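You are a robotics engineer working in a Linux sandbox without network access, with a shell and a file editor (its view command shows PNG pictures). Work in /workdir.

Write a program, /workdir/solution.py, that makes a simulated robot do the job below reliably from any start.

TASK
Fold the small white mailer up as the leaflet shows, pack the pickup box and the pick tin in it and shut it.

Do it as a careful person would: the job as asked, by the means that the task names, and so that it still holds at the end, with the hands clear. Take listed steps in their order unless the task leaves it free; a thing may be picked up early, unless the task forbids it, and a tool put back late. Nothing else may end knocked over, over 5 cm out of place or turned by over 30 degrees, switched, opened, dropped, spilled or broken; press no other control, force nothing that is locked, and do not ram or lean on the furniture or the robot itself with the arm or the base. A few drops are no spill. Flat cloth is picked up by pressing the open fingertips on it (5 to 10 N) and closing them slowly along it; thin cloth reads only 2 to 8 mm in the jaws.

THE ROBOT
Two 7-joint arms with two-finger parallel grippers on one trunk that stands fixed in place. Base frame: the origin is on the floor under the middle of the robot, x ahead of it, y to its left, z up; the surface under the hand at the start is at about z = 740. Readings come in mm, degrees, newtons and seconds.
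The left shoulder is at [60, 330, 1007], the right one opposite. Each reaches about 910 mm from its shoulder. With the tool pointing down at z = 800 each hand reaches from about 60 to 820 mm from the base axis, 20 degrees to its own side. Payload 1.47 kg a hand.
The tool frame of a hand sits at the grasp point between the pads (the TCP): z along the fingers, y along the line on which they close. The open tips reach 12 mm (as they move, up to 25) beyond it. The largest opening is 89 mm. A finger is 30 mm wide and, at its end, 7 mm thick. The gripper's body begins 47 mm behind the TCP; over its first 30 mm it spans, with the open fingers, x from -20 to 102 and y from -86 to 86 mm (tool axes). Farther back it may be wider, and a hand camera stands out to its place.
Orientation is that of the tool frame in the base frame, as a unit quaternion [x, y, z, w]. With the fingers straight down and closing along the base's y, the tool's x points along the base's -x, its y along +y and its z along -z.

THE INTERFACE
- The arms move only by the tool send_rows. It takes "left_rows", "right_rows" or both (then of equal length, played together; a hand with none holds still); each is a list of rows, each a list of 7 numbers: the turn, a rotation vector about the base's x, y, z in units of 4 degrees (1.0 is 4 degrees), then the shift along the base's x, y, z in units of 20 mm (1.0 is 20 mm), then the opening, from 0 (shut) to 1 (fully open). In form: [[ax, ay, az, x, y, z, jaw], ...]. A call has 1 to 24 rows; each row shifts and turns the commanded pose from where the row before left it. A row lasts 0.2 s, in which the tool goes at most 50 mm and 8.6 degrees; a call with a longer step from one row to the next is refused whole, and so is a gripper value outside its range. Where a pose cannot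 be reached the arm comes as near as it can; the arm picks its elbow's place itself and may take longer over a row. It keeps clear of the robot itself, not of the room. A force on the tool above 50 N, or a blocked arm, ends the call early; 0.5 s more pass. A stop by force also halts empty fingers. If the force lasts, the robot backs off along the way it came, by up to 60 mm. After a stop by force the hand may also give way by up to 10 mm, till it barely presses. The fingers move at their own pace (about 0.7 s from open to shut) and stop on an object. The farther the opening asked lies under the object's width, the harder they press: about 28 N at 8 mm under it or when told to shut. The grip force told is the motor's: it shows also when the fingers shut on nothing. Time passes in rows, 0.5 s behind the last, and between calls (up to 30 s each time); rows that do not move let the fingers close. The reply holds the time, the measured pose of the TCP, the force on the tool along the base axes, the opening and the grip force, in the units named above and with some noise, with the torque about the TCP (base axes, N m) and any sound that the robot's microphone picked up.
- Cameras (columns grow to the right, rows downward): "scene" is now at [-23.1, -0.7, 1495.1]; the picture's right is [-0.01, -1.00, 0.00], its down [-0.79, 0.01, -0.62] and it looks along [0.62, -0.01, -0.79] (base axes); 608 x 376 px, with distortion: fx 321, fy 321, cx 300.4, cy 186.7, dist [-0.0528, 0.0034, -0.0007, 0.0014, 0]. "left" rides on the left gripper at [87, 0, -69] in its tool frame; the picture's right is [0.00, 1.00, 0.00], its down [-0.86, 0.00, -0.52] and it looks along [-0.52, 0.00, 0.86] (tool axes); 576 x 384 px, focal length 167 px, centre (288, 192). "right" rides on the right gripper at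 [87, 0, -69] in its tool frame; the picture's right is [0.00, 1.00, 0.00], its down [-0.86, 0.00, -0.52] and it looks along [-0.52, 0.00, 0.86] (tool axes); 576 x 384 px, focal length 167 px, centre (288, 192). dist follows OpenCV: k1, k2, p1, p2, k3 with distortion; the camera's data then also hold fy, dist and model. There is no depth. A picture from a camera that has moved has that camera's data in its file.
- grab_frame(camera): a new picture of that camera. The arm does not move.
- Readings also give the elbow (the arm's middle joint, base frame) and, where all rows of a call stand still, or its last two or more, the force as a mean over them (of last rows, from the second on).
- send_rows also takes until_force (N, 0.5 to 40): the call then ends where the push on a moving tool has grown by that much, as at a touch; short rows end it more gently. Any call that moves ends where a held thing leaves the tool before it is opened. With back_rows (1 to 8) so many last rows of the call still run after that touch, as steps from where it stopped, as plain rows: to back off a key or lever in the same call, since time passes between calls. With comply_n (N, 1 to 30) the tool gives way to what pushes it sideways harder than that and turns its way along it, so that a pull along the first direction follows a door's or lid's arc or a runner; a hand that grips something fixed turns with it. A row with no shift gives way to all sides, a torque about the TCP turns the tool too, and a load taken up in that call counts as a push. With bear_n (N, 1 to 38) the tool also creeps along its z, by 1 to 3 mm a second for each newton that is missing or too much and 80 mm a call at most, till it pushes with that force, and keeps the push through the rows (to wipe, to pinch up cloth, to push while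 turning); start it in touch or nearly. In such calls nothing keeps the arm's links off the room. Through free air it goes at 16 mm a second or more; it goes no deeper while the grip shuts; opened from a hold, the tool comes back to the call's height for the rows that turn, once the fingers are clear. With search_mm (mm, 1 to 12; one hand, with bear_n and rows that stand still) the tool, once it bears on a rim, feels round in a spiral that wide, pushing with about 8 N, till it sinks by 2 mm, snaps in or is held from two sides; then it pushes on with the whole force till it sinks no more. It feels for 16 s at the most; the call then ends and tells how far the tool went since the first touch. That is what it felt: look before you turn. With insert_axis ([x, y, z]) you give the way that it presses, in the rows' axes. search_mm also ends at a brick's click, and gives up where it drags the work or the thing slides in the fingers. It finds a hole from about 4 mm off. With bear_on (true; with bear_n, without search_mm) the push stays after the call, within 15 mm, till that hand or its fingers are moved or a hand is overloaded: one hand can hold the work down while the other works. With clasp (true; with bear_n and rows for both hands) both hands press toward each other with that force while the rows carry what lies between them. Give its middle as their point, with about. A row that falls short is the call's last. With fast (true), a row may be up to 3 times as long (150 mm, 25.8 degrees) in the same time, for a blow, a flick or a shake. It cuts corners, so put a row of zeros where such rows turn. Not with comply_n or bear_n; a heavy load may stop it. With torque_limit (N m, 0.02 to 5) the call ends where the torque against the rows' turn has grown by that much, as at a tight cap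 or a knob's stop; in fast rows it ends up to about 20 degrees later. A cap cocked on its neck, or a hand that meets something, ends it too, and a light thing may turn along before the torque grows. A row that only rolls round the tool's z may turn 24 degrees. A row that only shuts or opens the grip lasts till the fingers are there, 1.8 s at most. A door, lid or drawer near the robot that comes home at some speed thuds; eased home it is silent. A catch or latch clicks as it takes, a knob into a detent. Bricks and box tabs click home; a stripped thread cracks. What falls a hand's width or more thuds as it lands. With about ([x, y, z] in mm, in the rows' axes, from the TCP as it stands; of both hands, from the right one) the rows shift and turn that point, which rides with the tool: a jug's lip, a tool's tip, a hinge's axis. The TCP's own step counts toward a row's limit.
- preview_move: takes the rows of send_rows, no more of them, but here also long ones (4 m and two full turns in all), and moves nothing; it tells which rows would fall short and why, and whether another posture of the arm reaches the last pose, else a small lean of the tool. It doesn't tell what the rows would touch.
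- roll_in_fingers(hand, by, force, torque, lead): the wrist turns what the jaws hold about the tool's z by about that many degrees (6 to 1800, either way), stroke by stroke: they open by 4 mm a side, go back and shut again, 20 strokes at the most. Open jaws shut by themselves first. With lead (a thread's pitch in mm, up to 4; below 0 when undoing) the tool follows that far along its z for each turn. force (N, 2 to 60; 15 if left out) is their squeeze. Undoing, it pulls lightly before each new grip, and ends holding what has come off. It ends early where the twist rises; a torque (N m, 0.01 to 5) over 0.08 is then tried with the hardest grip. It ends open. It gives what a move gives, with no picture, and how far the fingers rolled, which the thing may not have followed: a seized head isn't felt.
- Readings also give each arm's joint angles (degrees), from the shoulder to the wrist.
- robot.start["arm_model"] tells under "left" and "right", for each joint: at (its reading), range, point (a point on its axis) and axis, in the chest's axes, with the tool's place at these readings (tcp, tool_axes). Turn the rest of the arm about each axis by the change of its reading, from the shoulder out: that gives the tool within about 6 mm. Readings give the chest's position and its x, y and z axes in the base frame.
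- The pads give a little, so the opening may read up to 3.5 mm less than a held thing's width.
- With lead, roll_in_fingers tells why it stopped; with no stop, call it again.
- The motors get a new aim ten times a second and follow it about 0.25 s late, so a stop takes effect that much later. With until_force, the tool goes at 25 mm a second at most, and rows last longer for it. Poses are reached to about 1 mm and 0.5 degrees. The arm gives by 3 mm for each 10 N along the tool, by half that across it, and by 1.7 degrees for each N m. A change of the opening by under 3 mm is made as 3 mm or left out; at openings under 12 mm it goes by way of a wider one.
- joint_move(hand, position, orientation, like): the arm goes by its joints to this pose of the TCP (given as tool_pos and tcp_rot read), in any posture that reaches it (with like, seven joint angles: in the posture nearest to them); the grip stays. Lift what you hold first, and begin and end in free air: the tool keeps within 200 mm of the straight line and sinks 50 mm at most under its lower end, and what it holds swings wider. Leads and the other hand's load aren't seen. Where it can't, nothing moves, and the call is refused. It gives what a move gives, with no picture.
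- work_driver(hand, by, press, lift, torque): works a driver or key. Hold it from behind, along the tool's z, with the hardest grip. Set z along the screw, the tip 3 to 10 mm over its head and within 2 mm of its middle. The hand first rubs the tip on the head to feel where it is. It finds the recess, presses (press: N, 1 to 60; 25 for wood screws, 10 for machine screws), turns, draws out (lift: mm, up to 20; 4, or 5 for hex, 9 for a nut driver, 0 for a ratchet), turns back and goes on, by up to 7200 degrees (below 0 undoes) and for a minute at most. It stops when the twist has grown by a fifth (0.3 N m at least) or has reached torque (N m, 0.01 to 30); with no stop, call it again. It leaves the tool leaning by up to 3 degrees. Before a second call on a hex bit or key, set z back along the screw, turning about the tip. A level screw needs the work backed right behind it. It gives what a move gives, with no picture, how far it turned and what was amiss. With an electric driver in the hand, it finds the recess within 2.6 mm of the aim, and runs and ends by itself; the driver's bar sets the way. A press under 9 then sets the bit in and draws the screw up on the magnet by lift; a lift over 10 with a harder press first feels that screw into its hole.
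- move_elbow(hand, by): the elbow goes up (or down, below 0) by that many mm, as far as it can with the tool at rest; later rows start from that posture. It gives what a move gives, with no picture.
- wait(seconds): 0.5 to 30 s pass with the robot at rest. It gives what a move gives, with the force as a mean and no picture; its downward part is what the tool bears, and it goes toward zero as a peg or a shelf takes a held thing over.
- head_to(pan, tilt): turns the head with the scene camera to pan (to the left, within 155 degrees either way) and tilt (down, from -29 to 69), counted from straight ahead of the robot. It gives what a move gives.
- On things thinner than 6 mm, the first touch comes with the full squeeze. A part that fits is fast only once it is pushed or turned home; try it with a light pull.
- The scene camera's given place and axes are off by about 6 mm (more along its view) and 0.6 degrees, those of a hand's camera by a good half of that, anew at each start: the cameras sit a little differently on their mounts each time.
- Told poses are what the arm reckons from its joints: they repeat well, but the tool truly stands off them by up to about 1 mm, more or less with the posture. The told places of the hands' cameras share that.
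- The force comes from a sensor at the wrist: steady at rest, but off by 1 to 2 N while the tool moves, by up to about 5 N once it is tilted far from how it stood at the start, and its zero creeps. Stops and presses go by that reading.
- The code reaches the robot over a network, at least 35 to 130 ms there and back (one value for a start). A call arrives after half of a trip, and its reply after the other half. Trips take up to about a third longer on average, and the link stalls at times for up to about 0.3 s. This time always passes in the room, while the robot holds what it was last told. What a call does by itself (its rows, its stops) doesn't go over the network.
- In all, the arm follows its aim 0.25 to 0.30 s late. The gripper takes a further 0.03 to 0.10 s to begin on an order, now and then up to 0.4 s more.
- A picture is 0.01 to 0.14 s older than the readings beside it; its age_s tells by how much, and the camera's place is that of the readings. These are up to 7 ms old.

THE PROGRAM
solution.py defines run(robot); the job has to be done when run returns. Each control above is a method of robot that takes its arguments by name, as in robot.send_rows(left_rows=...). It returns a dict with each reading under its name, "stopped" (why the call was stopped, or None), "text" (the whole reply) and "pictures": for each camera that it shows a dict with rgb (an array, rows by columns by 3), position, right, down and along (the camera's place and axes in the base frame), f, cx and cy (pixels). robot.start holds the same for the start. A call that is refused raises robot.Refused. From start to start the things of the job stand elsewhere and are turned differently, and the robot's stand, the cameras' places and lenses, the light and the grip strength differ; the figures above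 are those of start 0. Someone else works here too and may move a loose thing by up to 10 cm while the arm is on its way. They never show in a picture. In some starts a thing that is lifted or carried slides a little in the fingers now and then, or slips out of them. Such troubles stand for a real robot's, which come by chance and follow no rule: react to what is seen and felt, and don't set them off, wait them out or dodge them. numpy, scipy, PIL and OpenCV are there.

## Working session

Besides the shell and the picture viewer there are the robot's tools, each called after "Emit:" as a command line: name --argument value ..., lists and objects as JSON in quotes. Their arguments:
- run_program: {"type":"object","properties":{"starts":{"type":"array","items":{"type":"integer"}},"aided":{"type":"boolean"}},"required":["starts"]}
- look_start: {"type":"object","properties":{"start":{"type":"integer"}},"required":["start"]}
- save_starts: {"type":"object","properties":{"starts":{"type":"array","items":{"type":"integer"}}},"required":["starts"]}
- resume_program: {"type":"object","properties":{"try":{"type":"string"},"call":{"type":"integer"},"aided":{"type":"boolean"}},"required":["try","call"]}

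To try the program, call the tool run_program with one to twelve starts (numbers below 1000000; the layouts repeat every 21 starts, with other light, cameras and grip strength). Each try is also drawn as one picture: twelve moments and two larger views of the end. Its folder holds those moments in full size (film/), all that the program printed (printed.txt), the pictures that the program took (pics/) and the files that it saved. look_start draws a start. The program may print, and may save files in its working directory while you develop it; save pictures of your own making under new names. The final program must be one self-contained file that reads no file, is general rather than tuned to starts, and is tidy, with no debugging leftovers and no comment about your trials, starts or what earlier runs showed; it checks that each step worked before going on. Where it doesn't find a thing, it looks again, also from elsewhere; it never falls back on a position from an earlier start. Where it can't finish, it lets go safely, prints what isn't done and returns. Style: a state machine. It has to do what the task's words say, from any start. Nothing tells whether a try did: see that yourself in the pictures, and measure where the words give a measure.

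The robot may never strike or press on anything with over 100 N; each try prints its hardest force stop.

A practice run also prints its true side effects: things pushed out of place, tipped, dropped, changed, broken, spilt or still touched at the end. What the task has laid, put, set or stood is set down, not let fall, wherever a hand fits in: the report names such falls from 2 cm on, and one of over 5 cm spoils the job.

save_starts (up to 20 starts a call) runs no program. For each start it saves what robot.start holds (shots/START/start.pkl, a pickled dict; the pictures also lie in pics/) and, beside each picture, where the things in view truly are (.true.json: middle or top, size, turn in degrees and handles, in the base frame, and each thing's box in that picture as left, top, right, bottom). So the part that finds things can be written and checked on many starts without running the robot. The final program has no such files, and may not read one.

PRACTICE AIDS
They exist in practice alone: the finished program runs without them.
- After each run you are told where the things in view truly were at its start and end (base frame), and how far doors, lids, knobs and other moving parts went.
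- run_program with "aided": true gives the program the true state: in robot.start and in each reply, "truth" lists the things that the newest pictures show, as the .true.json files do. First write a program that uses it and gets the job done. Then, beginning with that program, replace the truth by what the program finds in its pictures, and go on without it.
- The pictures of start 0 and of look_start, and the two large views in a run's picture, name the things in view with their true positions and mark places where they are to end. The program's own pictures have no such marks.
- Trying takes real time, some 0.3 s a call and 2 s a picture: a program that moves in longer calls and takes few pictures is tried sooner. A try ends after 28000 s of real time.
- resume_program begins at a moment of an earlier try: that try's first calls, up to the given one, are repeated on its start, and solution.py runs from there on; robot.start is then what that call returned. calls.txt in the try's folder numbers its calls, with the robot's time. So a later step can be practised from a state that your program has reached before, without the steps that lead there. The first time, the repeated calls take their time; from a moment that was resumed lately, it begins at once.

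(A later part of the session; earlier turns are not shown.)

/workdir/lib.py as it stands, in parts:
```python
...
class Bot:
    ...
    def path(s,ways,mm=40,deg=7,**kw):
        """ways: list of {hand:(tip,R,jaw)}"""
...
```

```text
truly, at the end (base frame, mm): small white mailer left wall top middle [476.0, 97.0, 800.0], turned to 91.8 degrees (shut 90.0, open 0.0); small white mailer right wall top middle [475.0, -73.0, 801.0], turned to 89.5 degrees (shut 90.0, open 0.0); small white mailer left outer wall middle [476.0, 101.0, 771.0], turned to 89.5 degrees (shut 90.0, open 0.0); small white mailer right outer wall middle [474.0, -76.0, 771.0], turned to 89.5 degrees (shut 90.0, open 0.0); small white mailer left inner wall middle [476.0, 94.0, 771.0], turned to 87.5 degrees (shut 90.0, open 0.0); small white mailer right inner wall middle [475.0, -69.0, 772.0], turned to 89.8 degrees (shut 90.0, open 0.0); small white mailer lid middle [476.0, 12.0, 798.0], turned to 91.4 degrees (shut 90.0, open 0.0); small white mailer front wall middle [421.0, 13.0, 771.0], turned to 89.2 degrees (shut 90.0, open 0.0); small white mailer tuck flap middle [424.0, 13.0, 770.0], turned to 88.2 degrees (shut 90.0, open 0.0); small white mailer back wall middle [529.0, 12.0, 771.0], turned to 91.2 degrees (shut 90.0, open 0.0); mailer leaflet middle [749.0, 396.0, 873.0], turned -93.0 degrees
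truly, parts that move: small white mailer left inner wall turns from 90 (shut) to 0 (open) degrees: 0 at the start, 0 to 110 on the way, 87.5 at the end; small white mailer left wall top turns from 90 (shut) to 0 (open) degrees: 0 at the start, -0.1 to 99 on the way, 91.8 at the end; small white mailer left outer wall turns from 90 (shut) to 0 (open) degrees: -0 at the start, -0 to 90.5 on the way, 89.5 at the end; small white mailer left back ear turns from 90 (shut) to 0 (open) degrees: 0 at the start, -49.7 to 152.8 on the way, 89.5 at the end; small white mailer left front ear turns from 90 (shut) to 0 (open) degrees: -0 at the start, -65.5 to 155.9 on the way, 89.5 at the end; small white mailer left lid wing turns from 90 (shut) to 0 (open) degrees: 0 at the start, 0 to 172 on the way, 90.5 at the end; small white mailer right wall top turns from 90 (shut) to 0 (open) degrees: 0 at the start, 0 to 99.1 on the way, 89.5 at the end; small white mailer right inner wall turns from 90 (shut) to 0 (open) degrees: 0 at the start, 0 to 109.5 on the way, 89.8 at the end
The mailer is folded, packed and shut.

start 206: the program ran to its end; ended at 600 s after 317 calls; force stops 1, the hardest at 50 N; side effects: none; picture: runs/079_start206/film.png
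truly, at the start (base frame, mm): small white mailer middle [554.0, -9.0, 741.0], turned -107.0 degrees; pickup box middle [599.0, 374.0, 749.0], turned -75.0 degrees; small white mailer inside top [558.0, -10.0, 743.0], turned -107.0 degrees; pick tin middle [591.0, -258.0, 748.0], turned 11.0 degrees; small white mailer right inner wall middle [499.0, -183.0, 741.0], turned to 0.0 degrees (shut 90.0, open 0.0); small white mailer right wall top middle [509.0, -153.0, 741.0], turned to 0.0 degrees (shut 90.0, open 0.0); small white mailer right front ear middle [443.0, -88.0, 741.0], turned to -0.0 degrees (shut 90.0, open 0.0); small white mailer right outer wall middle [519.0, -121.0, 741.0], turned to -0.0 degrees (shut 90.0, open 0.0); small white mailer right back ear middle [600.0, -137.0, 741.0], turned to 0.0 degrees (shut 90.0, open 0.0); small white mailer left front ear middle [508.0, 120.0, 741.0], turned to -0.0 degrees (shut 90.0, open 0.0); small white mailer front wall middle [474.0, 16.0, 741.0], turned to 0.0 degrees (shut 90.0, open 0.0); small white mailer left inner wall middle [609.0, 166.0, 741.0], turned to 0.0 degrees (shut 90.0, open 0.0); small white mailer left wall top middle [599.0, 135.0, 741.0], turned to 0.0 degrees (shut 90.0, open 0.0); small white mailer left outer wall middle [589.0, 104.0, 741.0], turned to -0.0 degrees (shut 90.0, open 0.0); small white mailer right lid wing middle [683.0, -152.0, 741.0], turned to 0.0 degrees (shut 90.0, open 0.0); small white mailer back wall middle [634.0, -34.0, 741.0], turned to -0.0 degrees (shut 90.0, open 0.0)
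truly, at the end (base frame, mm): small white mailer left wall top middle [482.0, 98.0, 800.0], turned to 91.2 degrees (shut 90.0, open 0.0); small white mailer right wall top middle [480.0, -72.0, 801.0], turned to 90.4 degrees (shut 90.0, open 0.0); small white mailer left outer wall middle [482.0, 101.0, 771.0], turned to 89.5 degrees (shut 90.0, open 0.0); small white mailer right outer wall middle [480.0, -76.0, 771.0], turned to 89.5 degrees (shut 90.0, open 0.0); small white mailer left inner wall middle [482.0, 94.0, 771.0], turned to 88.1 degrees (shut 90.0, open 0.0); small white mailer right inner wall middle [480.0, -69.0, 771.0], turned to 88.9 degrees (shut 90.0, open 0.0); small white mailer lid middle [481.0, 13.0, 798.0], turned to 91.3 degrees (shut 90.0, open 0.0); small white mailer front wall middle [426.0, 13.0, 771.0], turned to 89.2 degrees (shut 90.0, open 0.0); small white mailer tuck flap middle [429.0, 13.0, 770.0], turned to 88.3 degrees (shut 90.0, open 0.0); small white mailer back wall middle [534.0, 12.0, 771.0], turned to 91.2 degrees (shut 90.0, open 0.0); mailer leaflet middle [784.0, 429.0, 873.0], turned -97.0 degrees; lamp jewel middle [448.0, -130.0, 585.0], turned -90.0 degrees
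truly, parts that move: small white mailer right inner wall turns from 90 (shut) to 0 (open) degrees: 0 at the start, 0 to 109.9 on the way, 88.9 at the end; small white mailer right wall top turns from 90 (shut) to 0 (open) degrees: 0 at the start, 0 to 99.1 on the way, 90.4 at the end; small white mailer right front ear turns from 90 (shut) to 0 (open) degrees: -0 at the start, -55.1 to 156.5 on the way, 89.5 at the end; small white mailer right outer wall turns from 90 (shut) to 0 (open) degrees: -0 at the start, -0.2 to 90.4 on the way, 89.5 at the end; small white mailer right back ear turns from 90 (shut) to 0 (open) degrees: 0 at the start, -34.8 to 153 on the way, 89.5 at the end; small white mailer left front ear turns from 90 (shut) to 0 (open) degrees: -0 at the start, -55.1 to 152 on the way, 89.5 at the end; small white mailer front wall turns from 90 (shut) to 0 (open) degrees: 0 at the start, 0 to 155.2 on the way, 89.2 at the end; small white mailer left inner wall turns from 90 (shut) to 0 (open) degrees: 0 at the start, 0 to 109.5 on the way, 88.1 at the end
The mailer is folded, packed and shut.

start 207: the program ran to its end; ended at 590 s after 294 calls; force stops 1, the hardest at 50 N; side effects: none; picture: runs/079_start207/film.png
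truly, at the start (base frame, mm): small white mailer middle [511.0, -25.0, 741.0], turned -99.0 degrees; pickup box middle [515.0, 314.0, 749.0], turned -84.0 degrees; small white mailer inside top [515.0, -26.0, 743.0], turned -99.0 degrees; pick tin middle [503.0, -298.0, 748.0], turned -18.0 degrees; small white mailer left front ear middle [447.0, 95.0, 741.0], turned to -0.0 degrees (shut 90.0, open 0.0); small white mailer left inner wall middle [539.0, 156.0, 741.0], turned to 0.0 degrees (shut 90.0, open 0.0); small white mailer left wall top middle [534.0, 124.0, 741.0], turned to 0.0 degrees (shut 90.0, open 0.0); small white mailer left outer wall middle [529.0, 92.0, 741.0], turned to -0.0 degrees (shut 90.0, open 0.0); small white mailer right inner wall middle [483.0, -206.0, 741.0], turned to 0.0 degrees (shut 90.0, open 0.0); small white mailer right wall top middle [488.0, -174.0, 741.0], turned to 0.0 degrees (shut 90.0, open 0.0); small white mailer right front ear middle [413.0, -120.0, 741.0], turned to -0.0 degrees (shut 90.0, open 0.0); small white mailer right outer wall middle [493.0, -142.0, 741.0], turned to -0.0 degrees (shut 90.0, open 0.0); small white mailer front wall middle [429.0, -12.0, 741.0], turned to 0.0 degrees (shut 90.0, open 0.0); small white mailer left back ear middle [609.0, 70.0, 741.0], turned to 0.0 degrees (shut 90.0, open 0.0); small white mailer right back ear middle [576.0, -145.0, 741.0], turned to 0.0 degrees (shut 90.0, open 0.0); mailer leaflet middle [725.0, 395.0, 873.0], turned -87.0 degrees
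truly, at the end (base frame, mm): small white mailer left wall top middle [465.0, 98.0, 800.0], turned to 92.9 degrees (shut 90.0, open 0.0); small white mailer right wall top middle [464.0, -73.0, 801.0], turned to 89.3 degrees (shut 90.0, open 0.0); small white mailer left outer wall middle [465.0, 101.0, 771.0], turned to 89.5 degrees (shut 90.0, open 0.0); small white mailer right outer wall middle [464.0, -76.0, 771.0], turned to 89.5 degrees (shut 90.0, open 0.0); small white mailer left inner wall middle [465.0, 94.0, 771.0], turned to 86.4 degrees (shut 90.0, open 0.0); small white mailer right inner wall middle [464.0, -69.0, 772.0], turned to 90.0 degrees (shut 90.0, open 0.0); small white mailer lid middle [465.0, 12.0, 798.0], turned to 91.3 degrees (shut 90.0, open 0.0); small white mailer front wall middle [410.0, 13.0, 771.0], turned to 89.2 degrees (shut 90.0, open 0.0); small white mailer tuck flap middle [413.0, 13.0, 770.0], turned to 88.2 degrees (shut 90.0, open 0.0); mailer leaflet middle [725.0, 395.0, 873.0], turned -87.0 degrees; small white mailer back wall middle [518.0, 12.0, 771.0], turned to 91.2 degrees (shut 90.0, open 0.0)
truly, parts that move: small white mailer left front ear turns from 90 (shut) to 0 (open) degrees: -0 at the start, -62.8 to 157 on the way, 89.5 at the end; small white mailer left inner wall turns from 90 (shut) to 0 (open) degrees: 0 at the start, 0 to 110 on the way, 86.4 at the end; small white mailer left wall top turns from 90 (shut) to 0 (open) degrees: 0 at the start, 0 to 99.2 on the way, 92.9 at the end; small white mailer left outer wall turns from 90 (shut) to 0 (open) degrees: -0 at the start, -0 to 90.5 on the way, 89.5 at the end; small white mailer right inner wall turns from 90 (shut) to 0 (open) degrees: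 0 at the start, 0 to 110.1 on the way, 90 at the end; small white mailer right wall top turns from 90 (shut) to 0 (open) degrees: 0 at the start, 0 to 99 on the way, 89.3 at the end; small white mailer right front ear turns from 90 (shut) to 0 (open) degrees: -0 at the start, -62.8 to 157.2 on the way, 89.5 at the end; small white mailer right outer wall turns from 90 (shut) to 0 (open) degrees: -0 at the start, -0.4 to 90.4 on the way, 89.5 at the end
The mailer is folded, packed and shut.

start 208: the program ran to its end; ended at 611 s after 315 calls; force stops 0; side effects: none; picture: runs/079_start208/film.png
truly, at the start (base frame, mm): small white mailer middle [569.0, -111.0, 741.0], turned -82.0 degrees; pickup box middle [610.0, 199.0, 749.0], turned -77.0 degrees; small white mailer inside top [573.0, -111.0, 743.0], turned -82.0 degrees; pick tin middle [636.0, -392.0, 748.0], turned 12.0 degrees; small white mailer left inner wall middle [544.0, 70.0, 741.0], turned to 0.0 degrees (shut 90.0, open 0.0); small white mailer left front ear middle [473.0, -15.0, 741.0], turned to -0.0 degrees (shut 90.0, open 0.0); small white mailer left wall top middle [549.0, 38.0, 741.0], turned to 0.0 degrees (shut 90.0, open 0.0); small white mailer left outer wall middle [553.0, 5.0, 741.0], turned to -0.0 degrees (shut 90.0, open 0.0); small white mailer left back ear middle [636.0, 7.0, 741.0], turned to 0.0 degrees (shut 90.0, open 0.0); small white mailer front wall middle [486.0, -123.0, 741.0], turned to 0.0 degrees (shut 90.0, open 0.0); small white mailer back wall middle [652.0, -100.0, 741.0], turned to -0.0 degrees (shut 90.0, open 0.0); small white mailer left lid wing middle [720.0, 8.0, 741.0], turned to 0.0 degrees (shut 90.0, open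 0.0); preamp valve middle [498.0, 95.0, 608.0], turned -102.0 degrees; preamp valve middle [498.0, 15.0, 608.0], turned -82.0 degrees; small white mailer right front ear middle [502.0, -230.0, 741.0], turned to -0.0 degrees (shut 90.0, open 0.0); preamp valve middle [498.0, 175.0, 608.0], turned -81.0 degrees
truly, at the end (base frame, mm): small white mailer left wall top middle [491.0, 98.0, 801.0], turned to 90.4 degrees (shut 90.0, open 0.0); small white mailer right wall top middle [489.0, -73.0, 800.0], turned to 93.0 degrees (shut 90.0, open 0.0); small white mailer left outer wall middle [491.0, 101.0, 771.0], turned to 89.5 degrees (shut 90.0, open 0.0); small white mailer right outer wall middle [489.0, -76.0, 771.0], turned to 89.5 degrees (shut 90.0, open 0.0); small white mailer left inner wall middle [491.0, 94.0, 771.0], turned to 88.9 degrees (shut 90.0, open 0.0); small white mailer right inner wall middle [489.0, -69.0, 771.0], turned to 86.3 degrees (shut 90.0, open 0.0); small white mailer lid middle [491.0, 13.0, 798.0], turned to 91.3 degrees (shut 90.0, open 0.0); small white mailer front wall middle [436.0, 13.0, 771.0], turned to 89.2 degrees (shut 90.0, open 0.0); small white mailer tuck flap middle [439.0, 13.0, 770.0], turned to 88.2 degrees (shut 90.0, open 0.0); small white mailer back wall middle [544.0, 12.0, 771.0], turned to 91.2 degrees (shut 90.0, open 0.0); mailer leaflet middle [828.0, 282.0, 873.0], turned -95.0 degrees; preamp valve middle [498.0, 175.0, 608.0], turned -81.0 degrees; lamp jewel middle [498.0, -280.0, 585.0], turned -90.0 degrees; fuse cap middle [498.0, -200.0, 587.0], turned -90.0 degrees
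truly, parts that move: small white mailer left inner wall turns from 90 (shut) to 0 (open) degrees: 0 at the start, 0 to 109.8 on the way, 88.9 at the end; small white mailer left front ear turns from 90 (shut) to 0 (open) degrees: -0 at the start, -49.1 to 155.1 on the way, 89.5 at the end; small white mailer left wall top turns from 90 (shut) to 0 (open) degrees: 0 at the start, 0 to 99.2 on the way, 90.4 at the end; small white mailer left outer wall turns from 90 (shut) to 0 (open) degrees: -0 at the start, -0 to 90.4 on the way, 89.5 at the end; small white mailer left back ear turns from 90 (shut) to 0 (open) degrees: 0 at the start, -43.4 to 153.1 on the way, 89.5 at the end; small white mailer front wall turns from 90 (shut) to 0 (open) degrees: 0 at the start, 0 to 153.4 on the way, 89.2 at the end; small white mailer back wall turns from 90 (shut) to 0 (open) degrees: -0 at the start, -0.1 to 151.7 on the way, 91.2 at the end; small white mailer left lid wing turns from 90 (shut) to 0 (open) degrees: 0 at the start, -0.1 to 172 on the way, 90.1 at the end
The mailer is folded, packed and shut.

start 209: the program ran to its end; ended at 630 s after 312 calls; force stops 0; side effects: none; picture: runs/079_start209/film.png
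truly, at the start (base frame, mm): small white mailer middle [563.0, 43.0, 741.0], turned -90.0 degrees; pickup box middle [575.0, 417.0, 749.0], turned -91.0 degrees; small white mailer inside top [567.0, 43.0, 743.0], turned -90.0 degrees; pick tin middle [580.0, -210.0, 748.0], turned 0.0 degrees; small white mailer right front ear middle [481.0, -66.0, 741.0], turned to -0.0 degrees (shut 90.0, open 0.0); small white mailer right inner wall middle [563.0, -141.0, 741.0], turned to 0.0 degrees (shut 90.0, open 0.0); small white mailer right wall top middle [563.0, -108.0, 741.0], turned to 0.0 degrees (shut 90.0, open 0.0); small white mailer right outer wall middle [563.0, -75.0, 741.0], turned to -0.0 degrees (shut 90.0, open 0.0); small white mailer front wall middle [479.0, 42.0, 741.0], turned to 0.0 degrees (shut 90.0, open 0.0); small white mailer right back ear middle [645.0, -66.0, 741.0], turned to 0.0 degrees (shut 90.0, open 0.0); small white mailer left front ear middle [480.0, 151.0, 741.0], turned to -0.0 degrees (shut 90.0, open 0.0); small white mailer left inner wall middle [562.0, 226.0, 741.0], turned to 0.0 degrees (shut 90.0, open 0.0); small white mailer left wall top middle [562.0, 193.0, 741.0], turned to 0.0 degrees (shut 90.0, open 0.0); small white mailer left outer wall middle [562.0, 161.0, 741.0], turned to -0.0 degrees (shut 90.0, open 0.0); small white mailer back wall middle [646.0, 43.0, 741.0], turned to -0.0 degrees (shut 90.0, open 0.0); small white mailer right lid wing middle [729.0, -56.0, 741.0], turned to 0.0 degrees (shut 90.0, open 0.0)
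truly, at the end (base frame, mm): small white mailer left wall top middle [482.0, 96.0, 801.0], turned to 90.0 degrees (shut 90.0, open 0.0); small white mailer right wall top middle [480.0, -74.0, 800.0], turned to 92.7 degrees (shut 90.0, open 0.0); small white mailer left outer wall middle [482.0, 100.0, 771.0], turned to 89.5 degrees (shut 90.0, open 0.0); small white mailer right outer wall middle [480.0, -77.0, 771.0], turned to 89.5 degrees (shut 90.0, open 0.0); small white mailer left inner wall middle [482.0, 93.0, 772.0], turned to 89.3 degrees (shut 90.0, open 0.0); small white mailer right inner wall middle [481.0, -70.0, 771.0], turned to 86.6 degrees (shut 90.0, open 0.0); small white mailer lid middle [481.0, 11.0, 798.0], turned to 91.3 degrees (shut 90.0, open 0.0); small white mailer front wall middle [427.0, 12.0, 771.0], turned to 89.2 degrees (shut 90.0, open 0.0); small white mailer tuck flap middle [430.0, 12.0, 770.0], turned to 88.2 degrees (shut 90.0, open 0.0); small white mailer back wall middle [534.0, 11.0, 771.0], turned to 91.2 degrees (shut 90.0, open 0.0)
truly, parts that move: small white mailer right front ear turns from 90 (shut) to 0 (open) degrees: -0 at the start, -57.4 to 158.3 on the way, 89.5 at the end; small white mailer right inner wall turns from 90 (shut) to 0 (open) degrees: 0 at the start, 0 to 110.5 on the way, 86.6 at the end; small white mailer right wall top turns from 90 (shut) to 0 (open) degrees: 0 at the start, 0 to 99 on the way, 92.7 at the end; small white mailer right outer wall turns from 90 (shut) to 0 (open) degrees: -0 at the start, -0.1 to 90.4 on the way, 89.5 at the end; small white mailer front wall turns from 90 (shut) to 0 (open) degrees: 0 at the start, 0 to 155.8 on the way, 89.2 at the end; small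 white mailer right back ear turns from 90 (shut) to 0 (open) degrees: 0 at the start, -42.1 to 155.1 on the way, 89.5 at the end; small white mailer left front ear turns from 90 (shut) to 0 (open) degrees: -0 at the start, -57.4 to 153.9 on the way, 89.5 at the end; small white mailer left inner wall turns from 90 (shut) to 0 (open) degrees: 0 at the start, 0 to 110.2 on the way, 89.3 at the end
The mailer is folded, packed and shut.

start 210: the program ran to its end; ended at 639 s after 312 calls; force stops 0; side effects: none; picture: runs/079_start210/film.png
truly, at the start (base frame, mm): small white mailer middle [568.0, -66.0, 741.0], turned -94.0 degrees; pickup box middle [579.0, 261.0, 749.0], turned -73.0 degrees; small white mailer inside top [572.0, -66.0, 743.0], turned -94.0 degrees; pick tin middle [594.0, -343.0, 748.0], turned -3.0 degrees; small white mailer right inner wall middle [555.0, -248.0, 741.0], turned to 0.0 degrees (shut 90.0, open 0.0); small white mailer right wall top middle [557.0, -216.0, 741.0], turned to 0.0 degrees (shut 90.0, open 0.0); small white mailer right outer wall middle [559.0, -183.0, 741.0], turned to -0.0 degrees (shut 90.0, open 0.0); small white mailer right front ear middle [478.0, -168.0, 741.0], turned to -0.0 degrees (shut 90.0, open 0.0); small white mailer right back ear middle [642.0, -180.0, 741.0], turned to 0.0 degrees (shut 90.0, open 0.0); small white mailer front wall middle [485.0, -60.0, 741.0], turned to 0.0 degrees (shut 90.0, open 0.0); small white mailer left front ear middle [495.0, 49.0, 741.0], turned to -0.0 degrees (shut 90.0, open 0.0); small white mailer right lid wing middle [726.0, -177.0, 741.0], turned to 0.0 degrees (shut 90.0, open 0.0); small white mailer left inner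 wall middle [582.0, 117.0, 741.0], turned to 0.0 degrees (shut 90.0, open 0.0); small white mailer left wall top middle [580.0, 85.0, 741.0], turned to 0.0 degrees (shut 90.0, open 0.0); small white mailer back wall middle [652.0, -72.0, 741.0], turned to -0.0 degrees (shut 90.0, open 0.0); small white mailer left outer wall middle [577.0, 52.0, 741.0], turned to -0.0 degrees (shut 90.0, open 0.0)
truly, at the end (base frame, mm): small white mailer left wall top middle [482.0, 99.0, 800.0], turned to 93.0 degrees (shut 90.0, open 0.0); small white mailer right wall top middle [480.0, -72.0, 800.0], turned to 93.5 degrees (shut 90.0, open 0.0); small white mailer left outer wall middle [482.0, 102.0, 771.0], turned to 89.5 degrees (shut 90.0, open 0.0); small white mailer right outer wall middle [480.0, -75.0, 771.0], turned to 89.5 degrees (shut 90.0, open 0.0); small white mailer left inner wall middle [482.0, 95.0, 771.0], turned to 86.3 degrees (shut 90.0, open 0.0); small white mailer right lid wing middle [481.0, -64.0, 777.0], turned to 89.0 degrees (shut 90.0, open 0.0); small white mailer right inner wall middle [480.0, -68.0, 771.0], turned to 85.8 degrees (shut 90.0, open 0.0); small white mailer lid middle [481.0, 14.0, 798.0], turned to 91.4 degrees (shut 90.0, open 0.0); small white mailer front wall middle [427.0, 14.0, 771.0], turned to 89.2 degrees (shut 90.0, open 0.0); small white mailer tuck flap middle [430.0, 14.0, 770.0], turned to 88.2 degrees (shut 90.0, open 0.0); small white mailer back wall middle [534.0, 13.0, 771.0], turned to 91.2 degrees (shut 90.0, open 0.0); mailer leaflet middle [794.0, 346.0, 873.0], turned -88.0 degrees
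truly, parts that move: small white mailer right inner wall turns from 90 (shut) to 0 (open) degrees: 0 at the start, 0 to 109.7 on the way, 85.8 at the end; small white mailer right wall top turns from 90 (shut) to 0 (open) degrees: 0 at the start, 0 to 99.2 on the way, 93.5 at the end; small white mailer right outer wall turns from 90 (shut) to 0 (open) degrees: -0 at the start, -0 to 90.4 on the way, 89.5 at the end; small white mailer right front ear turns from 90 (shut) to 0 (open) degrees: -0 at the start, -51.3 to 157.8 on the way, 89.5 at the end; small white mailer right back ear turns from 90 (shut) to 0 (open) degrees: 0 at the start, -38.7 to 152.6 on the way, 89.5 at the end; small white mailer front wall turns from 90 (shut) to 0 (open) degrees: 0 at the start, 0 to 154 on the way, 89.2 at the end; small white mailer left front ear turns from 90 (shut) to 0 (open) degrees: -0 at the start, -51.3 to 153 on the way, 89.5 at the end; small white mailer right lid wing turns from 90 (shut) to 0 (open) degrees: 0 at the start, -1.5 to 172 on the way, 89 at the end
The mailer is folded, packed and shut.

start 211: the program ran to its end; ended at 608 s after 310 calls; force stops 0; side effects: none; picture: runs/079_start211/film.png
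truly, at the start (base frame, mm): small white mailer middle [601.0, -127.0, 741.0], turned -80.0 degrees; pickup box middle [706.0, 223.0, 749.0], turned -77.0 degrees; small white mailer inside top [605.0, -126.0, 743.0], turned -80.0 degrees; pick tin middle [650.0, -378.0, 748.0], turned 11.0 degrees; small white mailer right front ear middle [539.0, -248.0, 741.0], turned to -0.0 degrees (shut 90.0, open 0.0); small white mailer front wall middle [519.0, -141.0, 741.0], turned to 0.0 degrees (shut 90.0, open 0.0); small white mailer right wall top middle [627.0, -275.0, 741.0], turned to 0.0 degrees (shut 90.0, open 0.0); small white mailer right outer wall middle [622.0, -243.0, 741.0], turned to -0.0 degrees (shut 90.0, open 0.0); small white mailer right inner wall middle [633.0, -307.0, 741.0], turned to 0.0 degrees (shut 90.0, open 0.0); small white mailer left front ear middle [501.0, -34.0, 741.0], turned to -0.0 degrees (shut 90.0, open 0.0); small white mailer right back ear middle [701.0, -220.0, 741.0], turned to 0.0 degrees (shut 90.0, open 0.0)
truly, at the end (base frame, mm): small white mailer left wall top middle [544.0, 98.0, 801.0], turned to 89.2 degrees (shut 90.0, open 0.0); small white mailer right wall top middle [542.0, -73.0, 800.0], turned to 93.3 degrees (shut 90.0, open 0.0); small white mailer left outer wall middle [544.0, 101.0, 771.0], turned to 89.5 degrees (shut 90.0, open 0.0); small white mailer right outer wall middle [542.0, -76.0, 771.0], turned to 89.5 degrees (shut 90.0, open 0.0); small white mailer left inner wall middle [544.0, 94.0, 772.0], turned to 90.1 degrees (shut 90.0, open 0.0); small white mailer right inner wall middle [542.0, -69.0, 771.0], turned to 86.0 degrees (shut 90.0, open 0.0); small white mailer lid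 middle [544.0, 13.0, 798.0], turned to 91.4 degrees (shut 90.0, open 0.0); small white mailer front wall middle [489.0, 13.0, 771.0], turned to 89.3 degrees (shut 90.0, open 0.0); small white mailer tuck flap middle [492.0, 13.0, 770.0], turned to 88.1 degrees (shut 90.0, open 0.0); small white mailer back wall middle [597.0, 12.0, 771.0], turned to 91.1 degrees (shut 90.0, open 0.0); lamp jewel middle [548.0, -280.0, 585.0], turned -90.0 degrees; fuse cap middle [548.0, -200.0, 587.0], turned -90.0 degrees; amplifier chassis middle [620.0, 405.0, 624.0], turned -90.0 degrees
truly, parts that move: small white mailer right front ear turns from 90 (shut) to 0 (open) degrees: -0 at the start, -52 to 153.9 on the way, 89.5 at the end; small white mailer front wall turns from 90 (shut) to 0 (open) degrees: 0 at the start, 0 to 153.9 on the way, 89.3 at the end; small white mailer right wall top turns from 90 (shut) to 0 (open) degrees: 0 at the start, 0 to 99 on the way, 93.3 at the end; small white mailer right outer wall turns from 90 (shut) to 0 (open) degrees: -0 at the start, -1.3 to 90.4 on the way, 89.5 at the end; small white mailer right inner wall turns from 90 (shut) to 0 (open) degrees: 0 at the start, 0 to 109.4 on the way, 86 at the end; small white mailer left front ear turns from 90 (shut) to 0 (open) degrees: -0 at the start, -52 to 158.4 on the way, 89.5 at the end; small white mailer right back ear turns from 90 (shut) to 0 (open) degrees: 0 at the start, -34.5 to 152.6 on the way, 89.5 at the end; small white mailer left wall top turns from 90 (shut) to 0 (open) degrees: 0 at the start, 0 to 98 on the way, 89.2 at the end
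The mailer is folded, packed and shut.
```

```bash
cd /workdir && cmp solution.py final_079.py && echo same && wc -l solution.py && ls runs | tail -15 && ls runs/079_start200 runs/079_start200/film
```

```text
same
1662 solution.py
078_start144
078_start145
078_start146
079_start200
079_start201
079_start202
079_start203
079_start204
079_start205
079_start206
079_start207
079_start208
079_start209
079_start210
079_start211
runs/079_start200:
calls.txt
film
film.png
pics
printed.txt
solution.py

runs/079_start200/film:
00_0s.png
01_35s.png
02_59s.png
03_94s.png
04_138s.png
05_195s.png
06_246s.png
07_341s.png
08_468s.png
09_609s.png
10_677s.png
11_758s.png
```

View /workdir/runs/079_start200/film.png

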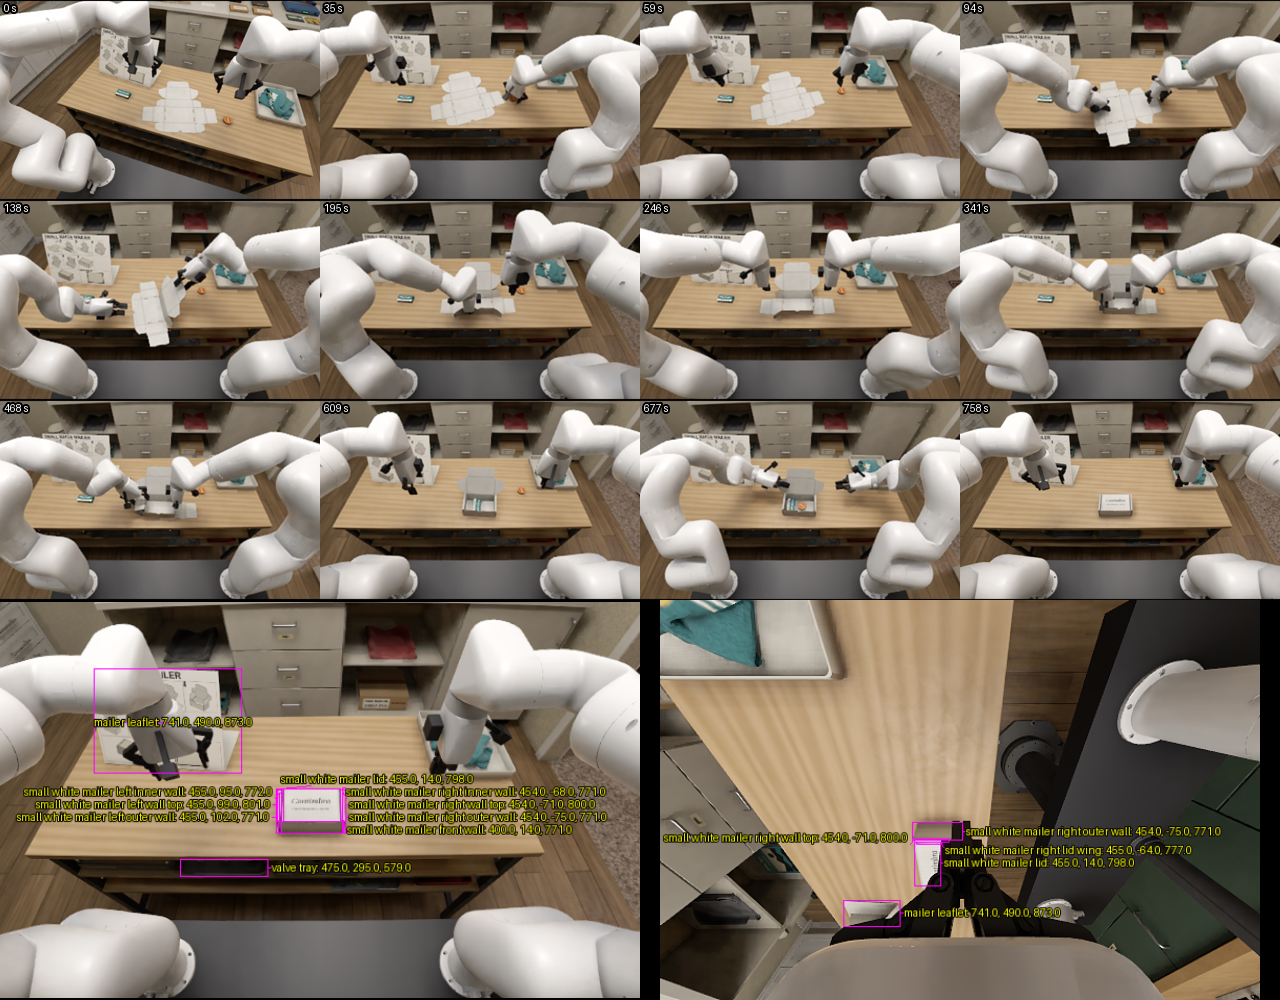

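```bash
cd /workdir && for d in runs/079_start*; do echo "== $d"; cat $d/printed.txt | tail -8; ls $d/film | tr '\n' ' '; echo; done
```

```text
== runs/079_start200
LEFT_WALL: the tabs did not click home
LEFT_WALL: the end walls do not stand upright
The mailer is folded, packed and shut.
00_0s.png 01_35s.png 02_59s.png 03_94s.png 04_138s.png 05_195s.png 06_246s.png 07_341s.png 08_468s.png 09_609s.png 10_677s.png 11_758s.png 
== runs/079_start201
The mailer is folded, packed and shut.
00_0s.png 01_24s.png 02_60s.png 03_82s.png 04_106s.png 05_156s.png 06_196s.png 07_278s.png 08_351s.png 09_435s.png 10_601s.png 11_641s.png 
== runs/079_start202
The mailer is folded, packed and shut.
00_0s.png 01_24s.png 02_49s.png 03_87s.png 04_110s.png 05_143s.png 06_184s.png 07_230s.png 08_287s.png 09_403s.png 10_497s.png 11_598s.png 
== runs/079_start203
The mailer is folded, packed and shut.
00_0s.png 01_24s.png 02_51s.png 03_88s.png 04_114s.png 05_144s.png 06_184s.png 07_236s.png 08_294s.png 09_411s.png 10_507s.png 11_622s.png 
== runs/079_start204
The mailer is folded, packed and shut.
00_0s.png 01_25s.png 02_65s.png 03_88s.png 04_116s.png 05_144s.png 06_206s.png 07_258s.png 08_323s.png 09_403s.png 10_558s.png 11_621s.png 
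== runs/079_start205
The mailer is folded, packed and shut.
00_0s.png 01_19s.png 02_55s.png 03_80s.png 04_105s.png 05_138s.png 06_196s.png 07_249s.png 08_312s.png 09_391s.png 10_548s.png 11_610s.png 
== runs/079_start206
The mailer is folded, packed and shut.
00_0s.png 01_18s.png 02_54s.png 03_80s.png 04_102s.png 05_129s.png 06_190s.png 07_238s.png 08_299s.png 09_376s.png 10_516s.png 11_600s.png 
== runs/079_start207
The mailer is folded, packed and shut.
00_0s.png 01_19s.png 02_42s.png 03_81s.png 04_106s.png 05_136s.png 06_175s.png 07_221s.png 08_283s.png 09_402s.png 10_501s.png 11_590s.png 
== runs/079_start208
The mailer is folded, packed and shut.
00_0s.png 01_22s.png 02_46s.png 03_83s.png 04_106s.png 05_139s.png 06_177s.png 07_228s.png 08_286s.png 09_403s.png 10_504s.png 11_611s.png 
== runs/079_start209
The mailer is folded, packed and shut.
00_0s.png 01_19s.png 02_56s.png 03_79s.png 04_104s.png 05_146s.png 06_187s.png 07_270s.png 08_339s.png 09_418s.png 10_577s.png 11_630s.png 
== runs/079_start210
The mailer is folded, packed and shut.
00_0s.png 01_19s.png 02_56s.png 03_82s.png 04_106s.png 05_155s.png 06_197s.png 07_274s.png 08_347s.png 09_430s.png 10_596s.png 11_639s.png 
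== runs/079_start211
The mailer is folded, packed and shut.
00_0s.png 01_22s.png 02_56s.png 03_85s.png 04_109s.png 05_141s.png 06_205s.png 07_259s.png 08_328s.png 09_406s.png 10_545s.png 11_608s.png 
```

```bash
cd /workdir && for d in runs/079_start20{0,1,2}; do ls $d/pics | grep png | tail -14 | tr '\n' ' '; echo; done; python3 - <<'E'
from PIL import Image, ImageDraw
import glob
ims=[]
for s in range(200,212):
    f=sorted(glob.glob(f'runs/079_start{s}/film/11_*.png'))[0]
    im=Image.open(f).convert('RGB'); 
    w,h=im.size
    c=im.crop((int(w*.3),int(h*.25),int(w*.7),int(h*.75))).resize((400,310),Image.LANCZOS)
    ImageDraw.Draw(c).text((4,4),str(s),fill=(255,0,0)); ims.append(c)
M=Image.new('RGB',(1600,930))
for i,c in enumerate(ims): M.paste(c,((i%4)*400,(i//4)*310))
M.save('m079_end.png'); print(w,h)
E
```

```text
328_right.png 350_left.png 352_left.png 358_left.png 365_left.png 372_right.png 378_right.png 384_right.png 386_right.png 392_right.png 397_right.png 403_left.png 434_left.png 441_left.png 
264_right.png 286_left.png 289_left.png 294_left.png 301_left.png 308_right.png 314_right.png 321_right.png 323_right.png 328_right.png 333_right.png 340_left.png 371_left.png 378_left.png 
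242_right.png 265_left.png 267_left.png 273_left.png 280_left.png 287_right.png 293_right.png 300_right.png 302_right.png 307_right.png 312_right.png 319_left.png 349_left.png 358_left.png 
640 400
```

View /workdir/m079_end.png

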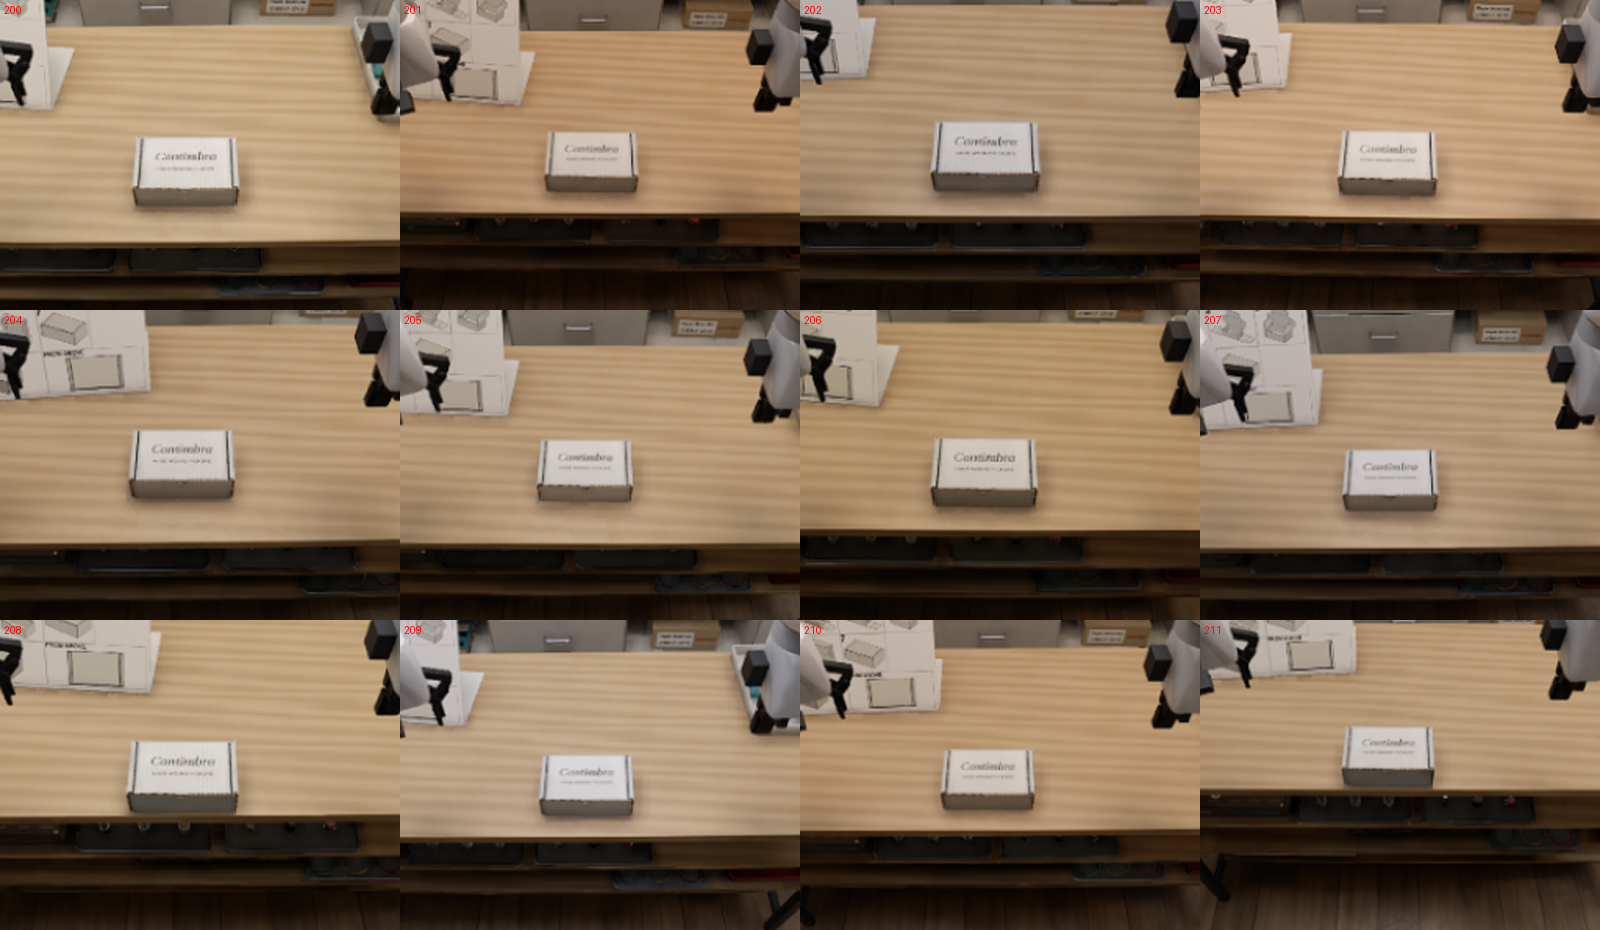

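```bash
cd /workdir && python3 - <<'E'
from PIL import Image, ImageDraw
import glob,os
ims=[]
for s in range(200,212):
    fs=sorted(glob.glob(f'runs/079_start{s}/pics/*.png'), key=lambda f:int(os.path.basename(f).split('_')[0]))
    rights=[i for i,f in enumerate(fs) if 'right' in f]
    print(s,[os.path.basename(f) for f in fs[-6:]])
    f=fs[-3]
    im=Image.open(f).convert('RGB'); w,h=im.size
    c=im.crop((int(w*.22),int(h*.05),int(w*.78),int(h*.70))).resize((400,310),Image.LANCZOS)
    ImageDraw.Draw(c).text((4,4),f'{s} {os.path.basename(f)}',fill=(255,0,0)); ims.append(c)
M=Image.new('RGB',(1600,930))
for i,c in enumerate(ims): M.paste(c,((i%4)*400,(i//4)*310))
M.save('m079_pack.png')
E
```

```text
200 ['386_right.png', '392_right.png', '397_right.png', '403_left.png', '434_left.png', '441_left.png']
201 ['323_right.png', '328_right.png', '333_right.png', '340_left.png', '371_left.png', '378_left.png']
202 ['302_right.png', '307_right.png', '312_right.png', '319_left.png', '349_left.png', '358_left.png']
203 ['300_right.png', '306_right.png', '311_right.png', '317_left.png', '348_left.png', '355_left.png']
204 ['304_right.png', '309_right.png', '314_right.png', '321_left.png', '351_left.png', '357_left.png']
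205 ['302_right.png', '307_right.png', '312_right.png', '319_left.png', '349_left.png', '355_left.png']
206 ['308_right.png', '314_right.png', '319_right.png', '326_left.png', '356_left.png', '362_left.png']
207 ['284_right.png', '290_right.png', '295_right.png', '302_left.png', '332_left.png', '338_left.png']
208 ['302_right.png', '307_right.png', '313_right.png', '319_left.png', '350_left.png', '359_left.png']
209 ['304_right.png', '309_right.png', '315_right.png', '321_left.png', '352_left.png', '358_left.png']
210 ['303_right.png', '308_right.png', '314_right.png', '320_left.png', '350_left.png', '358_left.png']
211 ['298_right.png', '304_right.png', '309_right.png', '316_left.png', '346_left.png', '353_left.png']
```

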